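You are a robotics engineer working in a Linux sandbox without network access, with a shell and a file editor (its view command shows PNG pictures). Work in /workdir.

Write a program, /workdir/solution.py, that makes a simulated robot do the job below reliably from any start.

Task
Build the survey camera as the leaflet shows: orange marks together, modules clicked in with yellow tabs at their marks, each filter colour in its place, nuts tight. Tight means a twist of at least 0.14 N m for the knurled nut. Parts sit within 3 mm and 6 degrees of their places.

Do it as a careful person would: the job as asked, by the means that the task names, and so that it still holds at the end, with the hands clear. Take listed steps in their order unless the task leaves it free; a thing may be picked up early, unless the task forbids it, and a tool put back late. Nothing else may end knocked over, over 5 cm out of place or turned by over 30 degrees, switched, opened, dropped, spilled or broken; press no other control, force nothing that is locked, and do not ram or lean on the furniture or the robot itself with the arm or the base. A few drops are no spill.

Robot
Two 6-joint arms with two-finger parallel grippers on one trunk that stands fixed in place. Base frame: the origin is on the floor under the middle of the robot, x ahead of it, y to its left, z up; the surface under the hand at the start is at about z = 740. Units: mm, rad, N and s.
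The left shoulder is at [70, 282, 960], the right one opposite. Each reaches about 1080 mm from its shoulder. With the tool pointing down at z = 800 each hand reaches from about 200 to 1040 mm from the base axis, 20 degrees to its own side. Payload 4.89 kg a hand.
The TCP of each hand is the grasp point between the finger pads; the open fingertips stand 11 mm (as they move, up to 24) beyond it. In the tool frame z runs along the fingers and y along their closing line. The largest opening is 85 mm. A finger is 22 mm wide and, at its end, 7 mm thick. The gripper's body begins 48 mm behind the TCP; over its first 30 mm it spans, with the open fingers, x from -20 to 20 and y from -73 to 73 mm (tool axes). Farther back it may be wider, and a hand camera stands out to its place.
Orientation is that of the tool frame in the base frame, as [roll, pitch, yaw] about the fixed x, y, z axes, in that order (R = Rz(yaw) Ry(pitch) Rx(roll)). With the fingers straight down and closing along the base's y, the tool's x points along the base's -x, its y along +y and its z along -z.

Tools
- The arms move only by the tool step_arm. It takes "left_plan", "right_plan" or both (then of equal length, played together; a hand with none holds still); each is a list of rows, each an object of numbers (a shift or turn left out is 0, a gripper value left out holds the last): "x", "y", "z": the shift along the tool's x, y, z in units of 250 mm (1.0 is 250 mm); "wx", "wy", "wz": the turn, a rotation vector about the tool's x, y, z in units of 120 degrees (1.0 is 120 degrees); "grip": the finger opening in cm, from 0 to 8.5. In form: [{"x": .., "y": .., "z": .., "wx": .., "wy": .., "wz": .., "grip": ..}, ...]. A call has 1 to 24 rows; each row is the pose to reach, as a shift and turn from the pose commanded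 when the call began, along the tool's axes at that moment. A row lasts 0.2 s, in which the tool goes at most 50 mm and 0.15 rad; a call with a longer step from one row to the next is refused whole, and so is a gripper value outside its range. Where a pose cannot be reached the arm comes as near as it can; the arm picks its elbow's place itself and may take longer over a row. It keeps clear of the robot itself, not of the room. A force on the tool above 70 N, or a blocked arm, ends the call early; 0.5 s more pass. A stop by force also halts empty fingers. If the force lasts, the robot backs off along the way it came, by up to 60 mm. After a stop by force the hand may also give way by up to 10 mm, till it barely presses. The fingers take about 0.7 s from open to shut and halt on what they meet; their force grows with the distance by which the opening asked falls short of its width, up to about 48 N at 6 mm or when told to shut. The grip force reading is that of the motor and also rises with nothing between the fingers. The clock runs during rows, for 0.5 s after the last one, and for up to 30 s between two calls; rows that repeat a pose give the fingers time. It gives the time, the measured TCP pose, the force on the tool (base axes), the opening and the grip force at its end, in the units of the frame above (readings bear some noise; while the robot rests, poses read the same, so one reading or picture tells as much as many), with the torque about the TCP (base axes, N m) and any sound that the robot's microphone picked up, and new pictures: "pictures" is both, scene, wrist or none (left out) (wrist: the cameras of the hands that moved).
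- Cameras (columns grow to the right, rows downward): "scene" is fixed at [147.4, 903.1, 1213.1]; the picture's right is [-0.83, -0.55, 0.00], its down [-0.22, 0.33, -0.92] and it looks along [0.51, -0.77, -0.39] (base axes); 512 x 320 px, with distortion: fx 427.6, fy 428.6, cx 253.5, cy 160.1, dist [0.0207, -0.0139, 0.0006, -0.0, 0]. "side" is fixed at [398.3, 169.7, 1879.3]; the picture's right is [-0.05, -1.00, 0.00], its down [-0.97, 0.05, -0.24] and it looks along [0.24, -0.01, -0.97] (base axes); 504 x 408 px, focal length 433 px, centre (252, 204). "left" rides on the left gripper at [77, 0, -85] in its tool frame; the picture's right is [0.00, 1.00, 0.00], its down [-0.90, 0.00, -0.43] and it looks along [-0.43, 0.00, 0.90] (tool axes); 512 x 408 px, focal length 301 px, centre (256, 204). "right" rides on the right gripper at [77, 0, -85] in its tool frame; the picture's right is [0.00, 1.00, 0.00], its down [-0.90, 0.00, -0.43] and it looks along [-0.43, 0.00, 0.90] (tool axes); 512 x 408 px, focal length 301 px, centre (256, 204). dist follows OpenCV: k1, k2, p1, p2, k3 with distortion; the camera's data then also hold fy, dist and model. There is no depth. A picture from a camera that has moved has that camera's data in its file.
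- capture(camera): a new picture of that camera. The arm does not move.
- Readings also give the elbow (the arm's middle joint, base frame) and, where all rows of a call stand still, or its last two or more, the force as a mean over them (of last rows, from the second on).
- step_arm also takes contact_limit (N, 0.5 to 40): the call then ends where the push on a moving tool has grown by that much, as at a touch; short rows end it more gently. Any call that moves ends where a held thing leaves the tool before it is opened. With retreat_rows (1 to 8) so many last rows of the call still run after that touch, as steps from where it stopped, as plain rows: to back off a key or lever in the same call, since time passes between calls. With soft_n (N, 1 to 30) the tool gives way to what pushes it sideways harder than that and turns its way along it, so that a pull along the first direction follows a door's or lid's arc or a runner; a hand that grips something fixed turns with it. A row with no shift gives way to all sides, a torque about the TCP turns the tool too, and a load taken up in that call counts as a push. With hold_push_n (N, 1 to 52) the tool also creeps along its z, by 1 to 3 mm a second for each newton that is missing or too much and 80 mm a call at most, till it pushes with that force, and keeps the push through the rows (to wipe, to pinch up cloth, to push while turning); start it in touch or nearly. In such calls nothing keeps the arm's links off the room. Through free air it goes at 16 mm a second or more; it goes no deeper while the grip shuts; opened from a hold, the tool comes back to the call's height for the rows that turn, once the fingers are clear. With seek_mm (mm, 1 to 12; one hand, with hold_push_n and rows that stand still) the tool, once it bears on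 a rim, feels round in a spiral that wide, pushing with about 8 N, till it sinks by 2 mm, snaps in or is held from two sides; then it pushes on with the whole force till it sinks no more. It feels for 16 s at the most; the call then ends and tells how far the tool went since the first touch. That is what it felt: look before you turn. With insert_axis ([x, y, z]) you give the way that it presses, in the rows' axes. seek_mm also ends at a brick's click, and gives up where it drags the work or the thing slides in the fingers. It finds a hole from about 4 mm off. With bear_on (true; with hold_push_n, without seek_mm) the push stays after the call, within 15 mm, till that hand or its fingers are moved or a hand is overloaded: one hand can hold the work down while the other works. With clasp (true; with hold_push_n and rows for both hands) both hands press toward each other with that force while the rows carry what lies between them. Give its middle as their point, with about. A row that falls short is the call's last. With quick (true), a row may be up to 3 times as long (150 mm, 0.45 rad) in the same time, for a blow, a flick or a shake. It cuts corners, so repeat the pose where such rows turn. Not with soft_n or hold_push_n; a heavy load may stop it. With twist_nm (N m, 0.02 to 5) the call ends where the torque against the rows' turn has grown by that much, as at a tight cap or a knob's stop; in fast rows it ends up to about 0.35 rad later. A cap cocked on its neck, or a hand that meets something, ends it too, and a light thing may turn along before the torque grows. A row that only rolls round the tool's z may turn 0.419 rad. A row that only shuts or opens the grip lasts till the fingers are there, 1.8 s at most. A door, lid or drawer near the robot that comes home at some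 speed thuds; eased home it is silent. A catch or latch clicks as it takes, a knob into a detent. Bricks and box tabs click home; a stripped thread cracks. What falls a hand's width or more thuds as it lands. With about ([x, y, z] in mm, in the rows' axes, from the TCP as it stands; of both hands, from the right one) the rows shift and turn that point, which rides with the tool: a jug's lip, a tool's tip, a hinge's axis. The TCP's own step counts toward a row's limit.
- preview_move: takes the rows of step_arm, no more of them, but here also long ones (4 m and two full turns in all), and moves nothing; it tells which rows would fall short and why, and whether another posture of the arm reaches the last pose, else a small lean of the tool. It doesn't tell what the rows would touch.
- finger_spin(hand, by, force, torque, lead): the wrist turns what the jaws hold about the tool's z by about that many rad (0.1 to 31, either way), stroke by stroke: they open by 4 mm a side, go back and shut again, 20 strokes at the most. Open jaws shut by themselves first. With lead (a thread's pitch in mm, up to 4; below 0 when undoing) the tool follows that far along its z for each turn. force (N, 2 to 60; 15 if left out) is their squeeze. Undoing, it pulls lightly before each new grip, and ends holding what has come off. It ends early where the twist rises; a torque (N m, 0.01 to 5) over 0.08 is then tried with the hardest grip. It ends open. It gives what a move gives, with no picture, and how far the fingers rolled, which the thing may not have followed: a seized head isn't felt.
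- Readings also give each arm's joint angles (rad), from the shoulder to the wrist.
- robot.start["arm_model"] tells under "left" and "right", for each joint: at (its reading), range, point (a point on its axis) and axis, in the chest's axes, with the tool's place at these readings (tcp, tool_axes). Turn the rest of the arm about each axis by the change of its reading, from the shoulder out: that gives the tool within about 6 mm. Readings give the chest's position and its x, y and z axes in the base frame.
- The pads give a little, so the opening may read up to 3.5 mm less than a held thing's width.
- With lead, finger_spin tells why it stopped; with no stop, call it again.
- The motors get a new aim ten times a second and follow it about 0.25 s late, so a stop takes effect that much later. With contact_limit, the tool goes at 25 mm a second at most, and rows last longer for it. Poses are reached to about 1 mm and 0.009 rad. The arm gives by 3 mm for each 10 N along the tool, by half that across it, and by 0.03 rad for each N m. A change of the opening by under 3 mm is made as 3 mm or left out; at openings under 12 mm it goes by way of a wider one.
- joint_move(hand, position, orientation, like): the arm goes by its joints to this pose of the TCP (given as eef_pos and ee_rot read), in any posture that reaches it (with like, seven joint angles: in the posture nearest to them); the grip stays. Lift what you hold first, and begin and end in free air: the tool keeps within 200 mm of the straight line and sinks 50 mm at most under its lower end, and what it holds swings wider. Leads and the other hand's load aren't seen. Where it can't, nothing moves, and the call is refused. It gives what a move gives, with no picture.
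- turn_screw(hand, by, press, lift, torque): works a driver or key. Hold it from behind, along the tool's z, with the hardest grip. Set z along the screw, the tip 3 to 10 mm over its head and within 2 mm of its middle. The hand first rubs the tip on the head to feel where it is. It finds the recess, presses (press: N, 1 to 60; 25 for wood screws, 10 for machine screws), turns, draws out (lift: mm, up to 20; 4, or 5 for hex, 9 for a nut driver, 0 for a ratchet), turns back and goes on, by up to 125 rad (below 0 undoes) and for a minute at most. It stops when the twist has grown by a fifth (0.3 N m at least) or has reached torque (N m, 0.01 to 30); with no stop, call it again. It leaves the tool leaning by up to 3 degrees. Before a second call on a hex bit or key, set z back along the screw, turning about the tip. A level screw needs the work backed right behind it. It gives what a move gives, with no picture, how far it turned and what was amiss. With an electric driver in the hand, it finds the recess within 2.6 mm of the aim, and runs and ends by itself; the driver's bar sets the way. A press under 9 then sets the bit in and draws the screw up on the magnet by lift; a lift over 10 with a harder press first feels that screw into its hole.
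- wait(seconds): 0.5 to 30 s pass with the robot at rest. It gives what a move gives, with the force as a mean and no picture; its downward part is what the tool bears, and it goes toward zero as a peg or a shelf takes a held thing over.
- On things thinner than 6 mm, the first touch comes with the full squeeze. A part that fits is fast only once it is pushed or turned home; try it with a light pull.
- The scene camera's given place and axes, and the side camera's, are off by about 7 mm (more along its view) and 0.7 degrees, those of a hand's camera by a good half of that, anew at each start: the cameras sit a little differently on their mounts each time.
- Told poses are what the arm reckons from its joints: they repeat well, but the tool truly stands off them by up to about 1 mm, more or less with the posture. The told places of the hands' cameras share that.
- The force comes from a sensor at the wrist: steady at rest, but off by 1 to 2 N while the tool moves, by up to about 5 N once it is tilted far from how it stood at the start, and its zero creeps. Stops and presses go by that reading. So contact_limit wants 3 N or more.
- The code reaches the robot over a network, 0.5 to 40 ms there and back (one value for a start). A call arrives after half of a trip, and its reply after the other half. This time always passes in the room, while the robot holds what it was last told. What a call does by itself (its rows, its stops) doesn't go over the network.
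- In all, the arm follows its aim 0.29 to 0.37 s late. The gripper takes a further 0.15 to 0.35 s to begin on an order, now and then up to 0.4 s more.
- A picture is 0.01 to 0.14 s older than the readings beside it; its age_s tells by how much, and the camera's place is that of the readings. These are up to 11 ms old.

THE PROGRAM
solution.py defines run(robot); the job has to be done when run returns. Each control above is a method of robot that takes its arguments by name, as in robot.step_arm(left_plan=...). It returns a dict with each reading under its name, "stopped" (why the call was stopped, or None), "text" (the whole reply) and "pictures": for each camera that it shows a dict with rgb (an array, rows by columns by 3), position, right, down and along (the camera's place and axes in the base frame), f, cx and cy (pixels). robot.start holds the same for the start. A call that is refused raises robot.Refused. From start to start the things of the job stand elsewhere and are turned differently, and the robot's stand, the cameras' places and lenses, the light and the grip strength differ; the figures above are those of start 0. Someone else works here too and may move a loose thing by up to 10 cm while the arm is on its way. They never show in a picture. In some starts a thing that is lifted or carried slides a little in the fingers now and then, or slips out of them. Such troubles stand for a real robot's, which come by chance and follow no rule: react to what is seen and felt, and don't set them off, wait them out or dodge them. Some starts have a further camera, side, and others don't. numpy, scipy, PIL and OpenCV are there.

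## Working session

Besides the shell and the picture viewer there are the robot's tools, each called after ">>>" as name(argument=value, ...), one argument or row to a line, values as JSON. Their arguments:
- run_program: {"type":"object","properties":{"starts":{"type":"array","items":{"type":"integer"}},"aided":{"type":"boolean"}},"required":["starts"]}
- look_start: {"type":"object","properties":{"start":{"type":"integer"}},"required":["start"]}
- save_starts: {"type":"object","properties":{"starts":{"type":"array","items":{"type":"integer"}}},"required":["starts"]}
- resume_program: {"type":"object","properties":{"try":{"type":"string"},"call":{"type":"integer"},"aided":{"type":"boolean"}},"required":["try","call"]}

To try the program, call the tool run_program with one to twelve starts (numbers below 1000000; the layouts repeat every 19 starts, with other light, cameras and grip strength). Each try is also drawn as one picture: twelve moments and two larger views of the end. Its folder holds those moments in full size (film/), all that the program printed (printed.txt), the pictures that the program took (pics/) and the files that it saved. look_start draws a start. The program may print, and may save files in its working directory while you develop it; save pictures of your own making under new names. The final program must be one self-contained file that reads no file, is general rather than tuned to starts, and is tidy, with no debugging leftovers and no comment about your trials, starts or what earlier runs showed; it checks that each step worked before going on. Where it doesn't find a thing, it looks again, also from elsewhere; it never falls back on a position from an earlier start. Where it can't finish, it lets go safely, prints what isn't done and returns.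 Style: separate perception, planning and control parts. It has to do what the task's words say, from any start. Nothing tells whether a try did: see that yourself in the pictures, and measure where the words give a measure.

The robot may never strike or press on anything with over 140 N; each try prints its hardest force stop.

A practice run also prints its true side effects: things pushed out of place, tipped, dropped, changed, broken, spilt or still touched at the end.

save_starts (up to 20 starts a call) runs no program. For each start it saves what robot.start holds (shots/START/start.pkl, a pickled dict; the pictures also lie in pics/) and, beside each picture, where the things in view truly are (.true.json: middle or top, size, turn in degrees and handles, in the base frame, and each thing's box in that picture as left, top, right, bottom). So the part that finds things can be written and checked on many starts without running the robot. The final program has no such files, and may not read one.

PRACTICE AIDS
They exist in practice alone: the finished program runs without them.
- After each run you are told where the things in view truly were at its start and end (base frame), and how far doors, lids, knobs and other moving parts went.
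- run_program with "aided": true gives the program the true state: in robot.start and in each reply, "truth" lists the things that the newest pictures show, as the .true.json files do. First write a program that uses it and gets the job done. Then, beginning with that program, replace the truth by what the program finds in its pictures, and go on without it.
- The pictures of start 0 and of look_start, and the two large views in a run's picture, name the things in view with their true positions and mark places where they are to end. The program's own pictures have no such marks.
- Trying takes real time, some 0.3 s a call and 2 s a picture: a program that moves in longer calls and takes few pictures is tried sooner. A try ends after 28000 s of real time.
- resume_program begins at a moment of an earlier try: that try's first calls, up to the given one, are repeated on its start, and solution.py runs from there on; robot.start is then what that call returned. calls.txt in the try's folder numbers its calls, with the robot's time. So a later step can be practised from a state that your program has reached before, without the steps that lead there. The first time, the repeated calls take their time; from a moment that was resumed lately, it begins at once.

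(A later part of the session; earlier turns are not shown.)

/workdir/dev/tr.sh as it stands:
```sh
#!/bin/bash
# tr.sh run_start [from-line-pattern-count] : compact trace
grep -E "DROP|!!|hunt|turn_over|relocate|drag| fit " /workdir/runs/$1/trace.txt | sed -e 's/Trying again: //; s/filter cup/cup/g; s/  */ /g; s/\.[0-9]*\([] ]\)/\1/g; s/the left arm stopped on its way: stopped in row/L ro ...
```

```bash
cd /workdir; ls; wc -l src/*.py; cat src/g_job.py
```

```text
__pycache__
dev
pics
runs
shots
solution.py
src
start0
v
   112 src/a_geometry.py
   478 src/b_models.py
   209 src/c_fit.py
   270 src/c_kfind.py
   164 src/c_lstray.py
   270 src/c_scene.py
   463 src/d_plan.py
   176 src/f_control.py
   418 src/g_job.py
  2560 total


# ======================================================================================
# Control: looking, and moving parts about
# ======================================================================================

SURVEY = [(600, 150), (780, 150), (780, 450), (600, 450)]
SURVEY_Z = 1055.0
# Viewpoints on a part: the camera's distance, heading and tilt (degrees), and how far aside it looks.
CALIBRATION = [(230, 0, 0, 0), (190, 55, 0, -55), (240, 35, 28, 40), (240, -35, 28, -40), (280, -55, 0, 90)]
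SECOND_LOOKS = [(240, 0, 0, 0), (330, 35, 0, 130), (330, -35, 0, -130), (220, 0, 25, 0)]
ALL_ROUND = [(0, 8, 0), (110, 8, 0), (-110, 8, 0), (0, -22, 0)]


class Handler:
    """Works with one hand at a time while the other is parked."""

    def __init__(self, robot):
        self.hands = {LEFT: Hand(robot, 'left'), RIGHT: Hand(robot, 'right')}
        self.hand = self.hands[RIGHT]
        self.scene = Scene()
        self.move = None    # the move that last took hold of a part
        self.calibrated = False

    def use(self, side):
        if side != self.hand.side:
            self.park()
            self.hand = self.hands[side]

    def park(self):
        self.travel(parking(self.hand.side))

    def travel(self, target, gap=None):
        hand = self.hand
        points = tool_points(round(max(hand.gap, gap or 0)))
        if hand.load:
            points = np.vstack([points, hull_of(hand.load.kind, hand.load.pose)])
        stopped = hand.follow(route(self.scene, hand.side, hand.aim, target, points, 28.0 if hand.load else 45.0), gap)
        self.check_load()
        if stopped:
            raise Setback(f'the {hand.name} arm stopped on its way: {stopped}')

    def check_load(self):
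        hand = self.hand
        if hand.load and hand.gap < 3.0:
            name, hand.load = hand.load.name, None
            self.scene.lost_at[name] = hand.pose[:2, 3]
            raise Lost(f'the {name} slipped from the fingers')

    def look(self):
        view = self.hand.look()
        if self.hand.load:
            view.paint(view.hidden, hull_of(self.hand.load.kind, view.tool @ self.hand.load.pose, margin=2.5))
        return view

    def look_at(self, part, distance, heading, tilt, aside):
        side, point = self.hand.side, apply(part.pose, UP * part.kind.face)
        tool = viewpoint(side, point, distance, np.radians(heading), np.radians(tilt), aside)
        self.travel(drawn_back(self.scene, side, tool, tool_points(85)), None if self.hand.load else 85.0)
        return self.look()

    def survey(self, shift):
        """Pictures of the whole bench from high up, for each hand."""
        views = {}
        for side in (-self.hand.side, self.hand.side):
            self.use(side)
            views[side] = []
            for x, y in SURVEY:
                self.travel(tool_pose((x + shift[0], side * (y + shift[1]), SURVEY_Z), 0.0), 85.0)
                views[side].append(self.look())
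        return views

    def take_stock(self, attempt=0):
        """Surveys the bench, from other places at each attempt, and hunts for what is missing."""
        scene, by_side = self.scene, self.survey(45 * min(attempt, 1) * direction(2.4 * attempt))
        views = by_side[LEFT] + by_side[RIGHT]
        if not self.calibrated:
            scene.read_long_parts(views)
            if scene.assembly is None:
                raise Lost('the chassis was not found')
            scene.bench_z = float(np.mean([self.calibrate(side) for side in (self.hand.side, -self.hand.side)]))
            self.calibrated = True
            for side, hand in self.hands.items():
                for view in by_side[side]:
                    view.set_mount(hand.mount)
        scene.read_all(views)
        for sought in scene.missing():
            if scene.wanted()[sought.kind, sought.colour]:
                self.hunt(sought, views)
            if any(part.stray for part in scene.long_parts()):
                return
        self.sight(scene.assembly, here=False)

    def hunt(self, sought, views):
        """Looks from all round at the places where the survey's views hint at a missing part."""
        scene = self.scene
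        points = [point for point in scene.stray_places(views, sought)
                  if min(overreach(side, point[:2]) for side in self.hands) < LEANING_REACH]
        for point in points[:3]:
            scene.misses.append(point[:2])
            self.use(LEFT if point[1] > 0 else RIGHT)
            guess = replace(sought, pose=make_pose(point - UP * sought.kind.face))
            near = [self.look_at(guess, 190 + sought.kind.radius, *stand) for stand in ALL_ROUND]
            part = find_stray(scene.evidence(near), scene.relief(), sought, point)
            if part:
                scene.misses.pop()
                scene.add_stray(part, near, views)
                break

    def calibrate(self, side):
        """Finds how a hand's camera sits, from views round a long part. Tells the bench's height."""
        self.use(side)
        for part in sorted(self.scene.long_parts(), key=lambda part: -side * part.place[1]):
            views = [self.look_at(part, *stand) for stand in CALIBRATION]
            seen = {view: find_long_part(view, part.kind, part.place, 25, BENCH_Z, LEVEL) for view in views}
            views = [view for view in views if seen[view]]
            if len(views) >= 4:
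                mount, fit = fit_mount(views, part.kind.edges, [seen[view].pose for view in views], np.eye(4))
                if fit.score > 0.5:
                    self.hand.mount = mount
                    return fit.pose[2, 3] - TRAY_FLOOR * (fit.pose[2, 3] > BENCH_Z + TRAY_FLOOR / 2)
        raise Lost(f'the {self.hand.name} camera could not be calibrated')

    def views_of(self, part, here=True):
        """Pictures of a part: from where the hand stands if here, then from other viewpoints."""
        if here:
            yield self.look()
        for stand in SECOND_LOOKS:
            yield self.look_at(part, *stand)

    def sight(self, part, here=True):
        """Finds a part anew, and looks till its way round is beyond doubt."""
        for count, view in enumerate(self.views_of(part, here)):
            seen = self.scene.refind(view, part, 135 if count else 70)
            if seen and (not seen.kind.long or seen.mark > PLAIN_MARK):
                return seen
            part = seen or part
        self.scene.lose(part, part.place)
        raise Lost(f'the {part.name} is not where it was')

    def check_from_above(self, move):
        """Looks at the part from over it. Gives the move as amended."""
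        self.travel(hovering(move.pick.pose @ move.hold), move.pick.gap)
        part = self.sight(move.part)
        move = amended(self.scene, move, part)
        if move is None or (part.kind is MODULE and move.step and part.mark < PLAIN_TAB):
            raise Setback(f'the {part.name} lies otherwise than planned')
        return move

    def grip(self, move):
        """Closes the fingers on a part. Gives the move as amended."""
        self.use(move.side)
        self.scene.misses.append(move.part.place)
        move = move if move.part.stray else self.check_from_above(move)
        self.travel(hovering(move.pick.pose @ move.hold), move.pick.gap)
        self.hand.close_on(move)
        self.scene.misses.pop()
        self.move = move
        return move

    def take(self, move):
        move = self.grip(move)
        self.scene.forget(move.part)
        self.hand.rise()
        self.check_load()
        return move

    def release(self, gap):
        self.hand.set_gap(gap)
        self.hand.load = None
        self.hand.rise()

    def set_down(self, stance):
        """Stands the part in the fingers on the bench or a tray."""
        hand, part = self.hand, self.hand.load
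        tool = stance.pose @ inverse(part.pose)
        self.travel(raised(tool, HOVER))
        if not hand.sink(tool[2, 3] + 6, 5.0, 6.0):
            hand.sink(tool[2, 3] - 6, 2.0, 4.0)
        self.check_load()
        if hand.load_z > stance.pose[2, 3] + 8:
            raise Blocked(f'the place for the {part.name} is not free')
        self.release(stance.gap)
        self.scene.loose.append(replace(part, pose=stance.pose))

    def relocate(self, move):
        self.set_down(self.take(move).place)
        if move.part.stray:
            self.take_stock()

    def turn_over(self, give, take):
        """Stands a part upright by way of the other hand. Should the two hands' fingers be in each
        other's way, the upper one tries higher up."""
        self.take(give)
        giver, taker, way = self.hand, self.hands[take.side], upending(give.side)
        self.travel(way[0])
        with giver.excursion(way):
            with taker.excursion(overhead(take.side, hovering(take.pick.pose @ take.hold)), take.pick.gap):
                for lift in (0.0, 1.2, 2.4):
                    with contextlib.suppress(Setback):
                        taker.close_on(replace(take, pick=replace(take.pick, pose=raised(take.pick.pose, lift))))
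                        break
                else:
                    raise Lost(f'the {take.part.name} could not be handed over')
                giver.set_gap(give.place.gap)
                giver.load, self.move = None, replace(take, pick=take.place)
        self.use(take.side)
        self.set_down(take.place)

    def drag(self, move):
        """Slides the assembly over the bench."""
        move = self.grip(move)
        hand = self.hand
        stopped = hand.glide(raised(move.place.pose @ move.hold, 0.5), 5.0, contact_limit=14.0)
        pose = hand.pose @ hand.load.pose
        self.release(move.place.gap)
        self.scene.assembly = replace(move.part, pose=flat_pose(*pose[:2, 3], self.scene.bench_z, yaw_of(pose)))
        self.sight(self.scene.assembly, here=False)
        if stopped:
            raise Setback('the chassis met something on its way')
        if any(part.stray for part in self.scene.loose):
            self.take_stock()


# ======================================================================================
# Control: the job
# ======================================================================================

CLICK_FORCES = (25.0, 38.0, 50.0)
PATIENCE = 24          # moves and recoveries for one step
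# How far over its seat a part stands once it is in its socket or on its thread, before it goes home.
ENTERED = {MODULE: (-2.0, 3.6), NUT: (2.5, 7.0)}
TIGHT = 0.14           # N m
TIGHTENING = 0.20
TIGHTENING_PUSHES = (12.0, 16.0, 20.0, 24.0)


class Builder(Handler):
    """Follows the leaflet."""

    def __init__(self, robot):
        super().__init__(robot)
        self.faults = []

    def advance(self):
        """Does the next step of the leaflet, or what makes way for it."""
        scene = self.scene
        turnover = plan_turnover(scene)
        if turnover:
            return self.turn_over(*turnover)
        move = plan_rescue(scene) or (None if scene.done else plan_drag(scene))
        move = move or plan_fitting(scene, self.hand.side) or plan_drag(scene) or plan_easing(scene)
        if move is None:
            raise Lost(f'no {next_steps(scene)[0].kind.name} can be brought to its place')
        if move.step:
            return self.fit(move)
        return self.drag(move) if move.part is scene.assembly else self.relocate(move)

    def fit(self, move):
        """Takes a part to its seat. The assembly is sighted from over the seat: past a small part
        in the fingers, or before a long one is fetched."""
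        scene, step = self.scene, move.step
        seat = inverse(scene.assembly.pose) @ move.place.pose
        over_seat = raised(move.place.pose @ move.hold, HOVER)
        self.use(move.side)
        if step.kind.long:
            self.travel(viewpoint(move.side, move.place.pose[:3, 3], 215, heading_of(over_seat)), 85.0)
            self.sight(scene.assembly)
        move = self.take(move)
        if not step.kind.long:
            self.travel(over_seat)
            self.sight(scene.assembly)
        seat = scene.assembly.pose @ seat
        if not best_stance(move.side, [seat], move.grip, move.hold, scene.obstacles()):
            raise Setback('the chassis lies otherwise than planned')
        self.insert(step, seat)
        if step.kind is NUT:
            self.run_down(step, seat)
            self.tighten(step)
        self.release(move.place.gap)
        self.confirm(step)

    def insert(self, step, seat):
        hand = self.hand
        tool = seat @ inverse(hand.load.pose)
        self.travel(raised(tool, HOVER))
        hand.align(raised(tool, HOVER), 0.6)
        if hand.sink(tool[2, 3] + step.kind.entry + 3, 5.0, 6.0):
            raise Setback(f'the {step.name} met something on its way down')
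        hand.align(raised(tool, step.kind.entry + 3))
        low, high = ENTERED.get(step.kind, (-2.5, 2.0))
        hand.heard = ''
        if not hand.sink(tool[2, 3] + low - 3, 2.0, 4.0):
            raise Setback(f'the {step.name} found nothing to stand on')
        for seek in ({}, {'seek_mm': 4}):
            hand.press(6.0 if step.kind is NUT and not seek else 10.0, **seek)
            self.check_load()
            if low < hand.load_z - seat[2, 3] < high and (step.kind is not MODULE or self.click()):
                return
            if hand.load_z - seat[2, 3] < low:
                break
            hand.press(4.0)
        raise Setback(f'the {step.name} did not go in')

    def click(self):
        for force in CLICK_FORCES:
            if 'snap' not in self.hand.heard:
                self.hand.press(force)
        return 'snap' in self.hand.heard

    def run_down(self, step, seat):
        """Spins a nut down till it stops at the end of its thread. One that doesn't is taken off."""
        hand, rolled, stalls = self.hand, 0.0, 0
        seated = raised(hand.aim, seat[2, 3] - hand.load_z + 1.5)
        while rolled < 2 * THREAD_TURN and stalls < 4:
            angle, stopped = hand.spin(20.0)
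            rolled += angle
            stalls += bool(stopped) or angle < 1.0
            self.check_load()
            hand.swing(raised(seated, max(THREAD_TURN - rolled, 0) * THREAD_PITCH / (2 * np.pi)))
            if 'twist' in (stopped or '') and rolled > 0.75 * THREAD_TURN:
                return
        for _ in range(4):
            hand.spin(-20.0)
            if hand.gap < self.move.grip.width + 2.5:
                raise Setback(f'the {step.name} did not run down')
            hand.swing(make_pose(hand.aim[:3, 3], seated[:3, :3]))
        hand.load = None
        self.scene.lose(self.move.part, seat[:2, 3])
        raise Lost(f'the {step.name} did not come off again')

    def tighten(self, step):
        """Tightens a nut, with a new grip where the fingers slide. The push keeps the assembly from
        turning along."""
        hand, start, most = self.hand, self.hand.pose[:3, 3], 0.0
        for push in TIGHTENING_PUSHES:
            most = max(most, hand.wrench(TIGHTENING, push))
            if most >= TIGHTENING:
                break
            hand.set_gap(self.move.place.gap)
            hand.rise(20.0)
            hand.glide(make_pose(start, hand.aim[:3, :3]), 5.0)
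        if most < TIGHT + 0.02:
            self.faults.append(f'the {step.name} is not tight')

    def confirm(self, step):
        """Ticks a step off once a picture shows it done."""
        assembly = replace(self.scene.assembly, kind=assembly_kind(self.scene.done + [step]))
        for view in self.views_of(assembly):
            seen = refind_long_part(view, assembly, self.scene.bench_z)
            if seen and shows_fitted(view, step, seen.pose):
                self.scene.done.append(step)
                self.scene.assembly = seen
                return
        self.scene.lose(self.move.part, step.seat(assembly.pose)[:2, 3])
        raise Lost(f'the {step.name} does not show in its place')

    def put_back(self):
        """Gets the hands up and empty."""
        hand = next((hand for hand in self.hands.values() if hand.load), self.hand)
        self.use(hand.side)
        if hand.pose[2, 3] < self.scene.bench_z + 100:
            hand.rise()
        self.check_load()
        if hand.load:
            for stance in itertools.islice(resting_places(self.scene, self.move), 4):
                with contextlib.suppress(Blocked):
                    self.set_down(stance)
                    return self.scene.misses.append(stance.pose[:2, 3])
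            raise Setback(f'the {hand.load.name} could not be put down')
        return None

    def recover(self, setback, attempt):
        """Puts down what is held, and looks again at as much as is in doubt."""
        scene, held = self.scene, self.hand.load
        self.put_back()
        if isinstance(setback, Lost) or scene.doubtful() or scene.missing() or attempt % 4 == 3:
            self.take_stock(attempt)
        elif held:
            self.sight(scene.assembly, here=False)

    def build(self):
        """Works till the leaflet is through, or till a step has failed too often."""
        setback, setbacks, turns = Lost(), 0, 0
        while self.scene.steps_left and turns < PATIENCE:
            done = len(self.scene.done)
            try:
                if setback:
                    self.recover(setback, setbacks)
                else:
                    self.advance()
                setback = None
            except Setback as new:
                print(f'Trying again: {new}.')
                setback, setbacks = new, setbacks + 1
            setbacks, turns = (0, 0) if len(self.scene.done) > done else (setbacks, turns + 1)

    def withdraw(self):
        """Leaves both hands empty and clear of the work."""
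        with contextlib.suppress(Setback):
            self.put_back()
        with contextlib.suppress(Setback):
            if self.hand.load:
                self.travel(raised(self.move.pick.pose @ self.move.hold, HOVER))
                self.hand.sink(self.hand.pose[2, 3] - HOVER - 10, 2.0, 4.0)
                self.release(self.move.pick.gap)
            self.park()


def run(robot):
    builder = Builder(robot)
    try:
        builder.build()
    except Exception as error:
        builder.faults.append(f'the work broke off with {error!r}')
    builder.withdraw()
    undone = [f'the {step.name} is not fitted' for step in builder.scene.steps_left] + builder.faults
    print('\n'.join(f'Not done: {item}.' for item in undone) or 'The camera is built.')
```

```bash
cd /workdir/dev; ./tr.sh 022_start84 | tail -150
```

```text
#41 t76 relocate L nut [756 1 740 -15 ] -> [700 -60 740 -30 ] cost 1 tilt 0 w17 slants 0 0 gaps 30 30.2
#54 t104 relocate R purple cup [778 -94 740 15 ] -> [ 672 -102 740 15 ] cost 0 tilt 0 w31 slants 0 0 gaps 44 44.5
#66 t136 relocate R yellow cup [ 854 -130 740 15 ] -> [ 672 -158 740 15 ] cost 1 tilt 0 w31 slants 0 0 gaps 44 44.5
#78 t163 drag R chassis [952 -49 740 97] -> [792 -49 740 97] cost 24 tilt 0 w3 slants 0 0 gaps 16 16.0
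#91 t192 fit L board [913 185 748 -94] -> board at (0, 0) cost 36 tilt 0 w8 slants 0 0 gaps 21 21.0
#114 t237 fit L module [788 207 748 66] -> module at (-46, 25) cost 37 tilt 0 w14 slants 0 0 gaps 27 27.0
#133 t267 fit L module [647 163 740 32] -> module at (0, 25) cost 7 tilt 0 w14 slants 0 0 gaps 27 27.0
#156 t302 fit L module [706 379 740 24] -> module at (46, 25) cost 42 tilt 0 w14 slants 0 0 gaps 27 27.0
#174 t332 fit L module [821 82 748 59] -> module at (-46, -25) cost 75 tilt 6 w14 slants 6 6 gaps 27 21.0
#195 t364 fit L module [709 91 748 -13] -> module at (0, -25) cost 32 tilt 0 w14 slants 0 0 gaps 27 27.0
#211 t393 fit L module [746 283 748 -15] -> module at (46, -25) cost 66 tilt 0 w14 slants 0 0 gaps 27 27.0
#238 t435 fit R purple cup [ 672 -102 740 15 ] -> purple cup at (46, -25) cost 3 tilt 0 w31 slants 0 0 gaps 44 44.5
#260 t472 fit R green cup [ 835 -518 740 -15 ] -> green cup at (-46, 25) cost 4 tilt 0 w31 slants 0 0 gaps 44 44.5
#278 t504 fit R blue cup [ 768 -177 740 90 ] -> blue cup at (-46, -25) cost 12 tilt 0 w31 slants 0 0 gaps 44 44.5
#297 t536 fit R red cup [ 748 -331 748 0 ] -> red cup at (0, 25) cost 19 tilt 0 w31 slants 0 0 gaps 44 44.5
#318 t568 fit R white cup [ 667 -247 740 0 ] -> white cup at (46, 25) cost 22 tilt 0 w31 slants 0 0 gaps 44 44.5
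#335 t596 fit L yellow cup [ 672 -158 740 -30 ] -> yellow cup at (0, -25) cost 18 tilt 0 w31 slants 0 0 gaps 44 44.5
#354 t630 fit R cover [ 906 -325 748 -87] -> cover at (0, 0) cost 46 tilt 0 w14 slants 0 0 gaps 27 27.5
!! the cover at (0, 0) did not go in.
#387 t712 fit R cover [ 906 -325 748 -87] -> cover at (0, 0) cost 51 tilt 0 w14 slants 0 0 gaps 27 27.5
!! the cover at (0, 0) did not go in.
#440 t824 fit R cover [ 906 -325 748 -87 ] -> cover at (0, 0) cost 46 tilt 0 w14 slants 0 0 gaps 27 27.5
!! the cover at (0, 0) did not go in.
#488 t929 fit R cover [ 907 -326 748 -88] -> cover at (0, 0) cost 51 tilt 0 w14 slants 0 0 gaps 27 27.5
!! the cover slipped from the fingers.
#518 t983 fit R cover [ 907 -325 748 -87] -> cover at (0, 0) cost 51 tilt 0 w14 slants 0 0 gaps 27 27.5
!! the cover at (0, 0) did not go in.
#564 t1084 fit R cover [ 908 -325 748 -87] -> cover at (0, 0) cost 46 tilt 0 w14 slants 0 0 gaps 27 27.5
!! the cover at (0, 0) did not go in.
#597 t1164 fit R cover [ 908 -326 748 -87] -> cover at (0, 0) cost 51 tilt 0 w14 slants 0 0 gaps 27 27.5
!! the cover at (0, 0) did not go in.
#643 t1264 fit R cover [ 906 -327 748 -88] -> cover at (0, 0) cost 47 tilt 0 w14 slants 0 0 gaps 27 27.5
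!! the cover at (0, 0) did not go in.
#674 t1342 fit R cover [ 907 -327 748 -88 ] -> cover at (0, 0) cost 50 tilt 0 w14 slants 0 0 gaps 27 27.5
!! the cover slipped from the fingers.
#702-711 hunt cover -> [ 817 -113 767 143 12] s0 stray True
#711 t1428 relocate R cover [ 817 -113 767 143] -> [812 -74 740 -90 ] cost 33 tilt 0 w14 slants 13 0 gaps 27 27.5
!! the place for the cover is not free.
!! the cover could not be put down.
!! the cover could not be put down.
!! the cover could not be put down.
!! the cover slipped from the fingers.
#773-782 hunt cover -> [ 866 -112 763 -169 13] s0 stray True
```

```bash
cd /workdir/dev; cat t28.py; cat tru.py; cat sh.py; python3 t28.py 22_84 278 387
```

```text
from lib import *
run,a,b=sys.argv[1],int(sys.argv[2]),int(sys.argv[3]);f=open(folder(run)+'/log.pkl','rb');i=-1
while i<b:
    nm,kw,r=pickle.load(f)
    if 'refused' in r: continue
    i+=1
    if i>=a and nm!='capture':
        h='left' if 'left_plan' in kw or kw.get('hand')=='left' else 'right';rows=kw.get(h+'_plan')
        print(i,nm[:4],kw.get('hold_push_n') or kw.get('by') or '',rows and (round(rows[-1]['z']*250,1),round(rows[-1]['wz']*2.094,2)),r[h+'_eef_pos'][2],round(r[h+'_ee_rot'][2],2),r[h+'_force'],r[h+'_moment'][2],r[h+'_finger_gap'],r.get('fingers rolled',''),(r['stopped'] or '')[:40])
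from lib import *
# tru.py run name lo hi : changes of the truth
run,nm,lo,hi=sys.argv[1],sys.argv[2],int(sys.argv[3]),int(sys.argv[4])
f=open(folder(run)+'/log.pkl','rb');n=-1;seen=[]
while True:
    try: name,kw,d=pickle.load(f)
    except EOFError: break
    if 'refused' in d: continue
    n+=1
    for t in d.get('truth') or []:
        if nm in t['name'] and abs(t['centre'][1])<600 and n<=hi:
            k=np.r_[t['centre'],t['tilt']/3]
            if not any(np.linalg.norm(k-s)<2.5 for s in seen) and k[2]<805:
                seen.append(k)
                if n>=lo: print(n,[int(x) for x in t['centre']],t['tilt'],int(t['yaw']),end='; ')
print()
from lib import *
# sh.py run cols scale [calls...]  (env CROP=l,t,r,b)
S=shots(sys.argv[1]);ks=[int(k) for k in sys.argv[4:]] or list(S)
c=[int(x) for x in os.environ.get('CROP','0,0,512,408').split(',')]
mont([gam(S[k][1],float(os.environ.get('G',.7)))[c[1]:c[3],c[0]:c[2]] for k in ks],'/workdir/v/a.png',int(sys.argv[2]),float(sys.argv[3]),ks);print(list(S))
279 step  (8.2, -0.65) 836.4 -1.57 [0.8, -0.3, 0.9] -0.01 45.2  
281 step  (0.0, 0.0) 836.3 -1.57 [0.3, -0.1, 0.8] -0.01 45.2  
282 step  (62.0, 0.0) 774.4 -1.57 [0.6, -0.6, 0.3] 0.01 45.2  
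283 step  (0.0, 0.0) 774.4 -1.57 [0.8, -0.4, 0.8] 0.0 31.3  
284 step  (-62.0, 0.0) 836.2 -1.57 [-0.1, -0.7, 0.0] -0.03 31.3  
285 step  (-14.0, 2.22) 850.1 2.49 [0.0, -1.1, 0.7] -0.01 31.3  
287 step  (-0.3, -0.0) 850.1 2.49 [-0.1, -0.6, 0.6] -0.02 31.3  
288 step  (53.7, 0.0) 797.2 2.49 [0.4, -0.4, 0.2] 0.0 31.3  
289 step  (0.6, 0.0) 796.1 2.49 [0.4, -0.4, 0.0] 0.0 31.3  
290 step  (-0.2, 0.0) 796.5 2.48 [0.1, -0.3, 0.0] 0.0 31.3  
291 step  (0.1, -0.0) 796.4 2.49 [0.3, -0.7, 0.5] 0.0 31.3  
292 step  (0.0, 0.0) 796.5 2.49 [0.7, -1.2, 0.6] 0.0 31.3  
293 step  (13.6, 0.0) 788.3 2.49 [0.0, -0.3, 1.4] -0.01 31.3  stopped in row 7 (right hand): the force
294 step 10.0 (0.0, 0.0) 788.2 2.49 [-1.5, 0.9, 10.5] 0.0 31.3  
295 step  (0.0, 0.0) 788.2 2.49 [0.4, -0.4, 0.4] 0.0 45.2  
296 step  (-62.0, 0.0) 845.6 2.49 [0.2, -0.7, -0.1] -0.02 45.2  
298 step  (0.1, -0.65) 844.1 3.13 [0.2, 0.6, 0.6] -0.02 45.2  
300 step  (0.0, 0.0) 844.0 3.13 [0.1, -0.4, 0.8] -0.01 45.2  
301 step  (-0.0, -0.0) 844.1 -3.14 [0.3, -0.2, 0.4] -0.01 45.2  
302 step  (62.0, 0.0) 782.6 -3.14 [-0.3, -0.7, 1.0] 0.01 45.2  
303 step  (0.0, 0.0) 782.8 3.14 [-0.5, -1.1, 1.8] 0.01 31.6  
304 step  (-62.0, 0.0) 844.1 3.14 [0.3, -0.3, -0.3] -0.01 31.6  
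305 step  (-5.5, -0.91) 849.4 -2.23 [0.0, -1.3, 0.0] 0.0 31.6  
307 step  (-0.5, -0.0) 849.4 -2.23 [0.3, -1.1, 0.1] 0.0 31.6  
308 step  (-0.8, -0.0) 850.2 -2.23 [0.2, -0.6, 0.4] -0.01 31.6  
309 step  (53.6, 0.0) 797.4 -2.23 [-0.1, -0.8, 0.7] 0.0 31.6  
310 step  (0.6, -0.0) 796.5 -2.22 [-0.3, -0.3, 1.4] 0.0 31.6  
311 step  (-0.1, 0.0) 796.5 -2.22 [0.0, -0.5, 0.5] 0.0 31.6  
312 step  (-0.1, 0.0) 796.5 -2.22 [0.0, -0.7, 0.2] -0.01 31.6  
313 step  (-0.1, 0.0) 796.3 -2.23 [0.1, -0.7, 0.8] 0.0 31.6  
314 step  (13.2, 0.0) 788.6 -2.23 [0.5, -0.4, 1.5] 0.0 31.6  stopped in row 7 (right hand): the force
315 step 10.0 (0.0, 0.0) 788.5 -2.23 [-1.5, -2.2, 10.7] 0.03 31.6  
316 step  (0.0, 0.0) 788.5 -2.23 [0.4, -0.7, 0.6] 0.0 44.5  
317 step  (-62.0, 0.0) 845.7 -2.23 [0.1, 0.0, 0.0] -0.03 44.5  
319 step  (10.9, 0.91) 835.3 -3.14 [0.4, -0.3, 0.4] -0.01 44.5  
321 step  (0.0, 0.0) 835.3 -3.14 [0.1, -0.6, 0.2] -0.01 44.5  
322 step  (-0.5, 0.0) 836.6 -3.14 [-0.6, -0.5, 0.4] -0.02 44.5  
323 step  (62.0, 0.0) 774.3 -3.14 [0.0, -0.4, 0.3] 0.01 44.5  
324 step  (0.2, 0.0) 773.4 -3.14 [-0.1, -0.8, 1.1] -0.01 44.5  
325 step  (0.0, 0.0) 773.5 3.14 [-0.1, -1.0, 1.0] -0.01 31.6  
326 step  (-62.0, 0.0) 835.8 3.14 [-0.1, -1.0, -0.1] -0.03 31.6  
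327 step  (-13.7, 0.65) 850.3 2.49 [0.3, -0.7, 0.6] 0.0 31.6  
329 step  (0.7, 0.0) 849.5 2.49 [-0.4, 0.5, 0.6] 0.02 31.6  
330 step  (54.1, 0.0) 795.8 2.49 [0.5, -0.7, 0.8] 0.01 31.6  
331 step  (13.9, 0.0) 787.7 2.49 [0.0, -0.7, 1.5] -0.01 31.6  stopped in row 7 (right hand): the force
332 step 10.0 (0.0, 0.0) 787.6 2.49 [-2.8, -2.3, 11.0] 0.01 31.6  
333 step  (0.0, 0.0) 787.6 2.49 [0.2, -0.4, 1.1] 0.0 44.5  
334 step  (-62.0, 0.0) 845.2 2.49 [0.0, -0.6, 0.5] -0.02 44.5  
336 step  (-154.2, -0.65) 997.9 3.14 [0.0, 0.3, -0.2] -0.02 44.5  
337 step  (163.9, 0.52) 835.1 2.62 [-0.1, 1.0, 0.9] 0.01 44.9  
339 step  (0.0, 0.0) 835.0 2.62 [-0.1, 0.8, 0.6] 0.02 44.9  
340 step  (-0.7, 0.0) 836.3 2.62 [-0.2, 0.6, 0.7] 0.01 44.9  
341 step  (62.0, 0.0) 774.5 2.62 [0.0, 0.9, 0.9] 0.03 44.9  
342 step  (0.0, 0.0) 774.6 2.62 [0.1, 0.7, 1.2] 0.03 31.3  
343 step  (-62.0, 0.0) 836.5 2.62 [0.5, 1.2, 1.0] 0.0 31.3  
344 step  (-13.2, 0.13) 849.0 2.49 [-0.1, 0.7, 0.5] 0.02 31.3  
346 step  (-0.4, -0.01) 850.3 2.5 [0.1, 1.1, 0.6] 0.01 31.3  
347 step  (-0.1, 0.0) 850.5 2.5 [0.4, 1.0, 0.7] 0.01 31.3  
348 step  (54.0, 0.0) 795.7 2.49 [0.6, 1.0, 1.1] 0.04 31.3  
349 step  (-0.6, -0.0) 796.8 2.49 [0.5, 1.2, 0.8] 0.03 31.3  
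350 step  (13.8, 0.0) 788.5 2.49 [0.3, 1.3, 2.2] 0.02 31.3  stopped in row 7 (left hand): the force 
351 step 10.0 (0.0, 0.0) 788.5 2.49 [-1.7, 2.2, 10.0] 0.0 31.3  
352 step  (0.0, 0.0) 789.2 2.49 [1.2, 2.8, 2.6] 0.04 43.9  
353 step  (-62.0, 0.0) 845.4 2.49 [0.2, 0.9, 0.8] -0.01 43.9  
355 step  (-154.5, -0.65) 1001.8 -3.14 [0.4, 0.9, 0.6] 0.01 43.9  
356 step  (138.3, -1.7) 859.6 -1.44 [0.3, -0.7, 0.8] -0.03 85.3  
358 step  (-0.2, 2.87) 860.5 1.96 [-0.1, -0.2, 0.6] -0.01 27.9  
359 step  (-0.0, 0.36) 860.2 1.61 [0.3, -0.1, 0.9] -0.01 27.9  
361 step  (0.0, -0.0) 860.3 1.61 [-0.2, -0.3, 1.0] -0.01 27.9  
362 step  (-1.1, 0.0) 861.7 1.61 [0.1, -0.8, 0.1] -0.01 27.9  
363 step  (62.0, 0.0) 799.9 1.61 [0.2, -0.5, 1.2] 0.02 27.9  
364 step  (0.0, 0.0) 800.0 1.61 [0.0, -0.5, 1.2] 0.03 15.0  
365 step  (-62.0, 0.0) 861.5 1.61 [0.0, -0.4, -0.6] -0.02 15.0  
366 step  (-3.0, -2.88) 863.3 -1.8 [0.1, -1.0, -0.3] 0.0 15.0  
367 step  (-0.4, -0.36) 864.2 -1.44 [0.4, -0.8, -0.9] 0.01 15.0  
368 step  (-1.6, -0.0) 866.1 -1.44 [0.3, -1.2, -0.5] -0.01 15.0  
369 step  (45.6, 0.0) 820.1 -1.44 [0.1, -0.6, -0.6] 0.02 15.0  
370 step  (-0.3, -0.0) 820.3 -1.44 [0.6, -0.4, -0.8] 0.01 15.0  
371 step  (-0.1, -0.0) 820.3 -1.44 [0.7, -1.0, -0.7] 0.0 15.0  
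372 step  (-0.1, -0.0) 820.5 -1.44 [0.2, 0.0, -0.6] 0.01 15.0  
373 step  (0.0, 0.0) 820.4 -1.44 [0.6, -0.2, 0.0] -0.01 15.0  
374 step  (21.4, 0.0) 819.4 -1.44 [-0.4, -0.5, 1.3] -0.01 15.0  stopped in row 4 (right hand): the force
375 step 10.0 (0.0, 0.0) 818.8 -1.44 [-0.7, 0.1, 7.5] -0.04 15.0  
376 step 4.0 (0.0, 0.0) 819.1 -1.44 [-0.4, -0.3, 3.7] -0.02 15.0  
377 step 10.0 (0.0, 0.0) 816.1 -1.49 [-0.3, -8.0, 8.3] 0.27 15.0  
378 step 4.0 (0.0, 0.0) 816.4 -1.49 [1.4, -4.8, 2.9] 0.04 15.0  
379 step  (-62.0, 0.0) 877.2 -1.49 [0.1, -0.7, -1.5] -0.01 15.0  
380 step  (19.8, 2.83) 861.2 1.97 [-0.9, 0.4, -0.7] 0.0 15.0  
381 step  (1.8, 0.35) 858.8 1.61 [-0.5, 0.1, -0.4] 0.0 15.0  
382 step  (52.9, 0.0) 808.0 1.61 [-0.5, 0.2, 4.4] -0.03 15.0  
383 step  (14.1, 0.0) 804.7 1.61 [0.3, -0.3, 2.0] 0.03 15.0  stopped in row 5 (right hand): the force
384 step  (0.0, 0.0) 804.8 1.61 [0.7, -0.7, 1.0] 0.01 27.2  
385 step  (-62.0, 0.0) 866.0 1.61 [0.4, -0.6, 0.0] -0.02 27.2  
386 step  (-18.8, -1.54) 886.4 -3.14 [0.7, -0.6, -0.1] 0.0 85.3  
```

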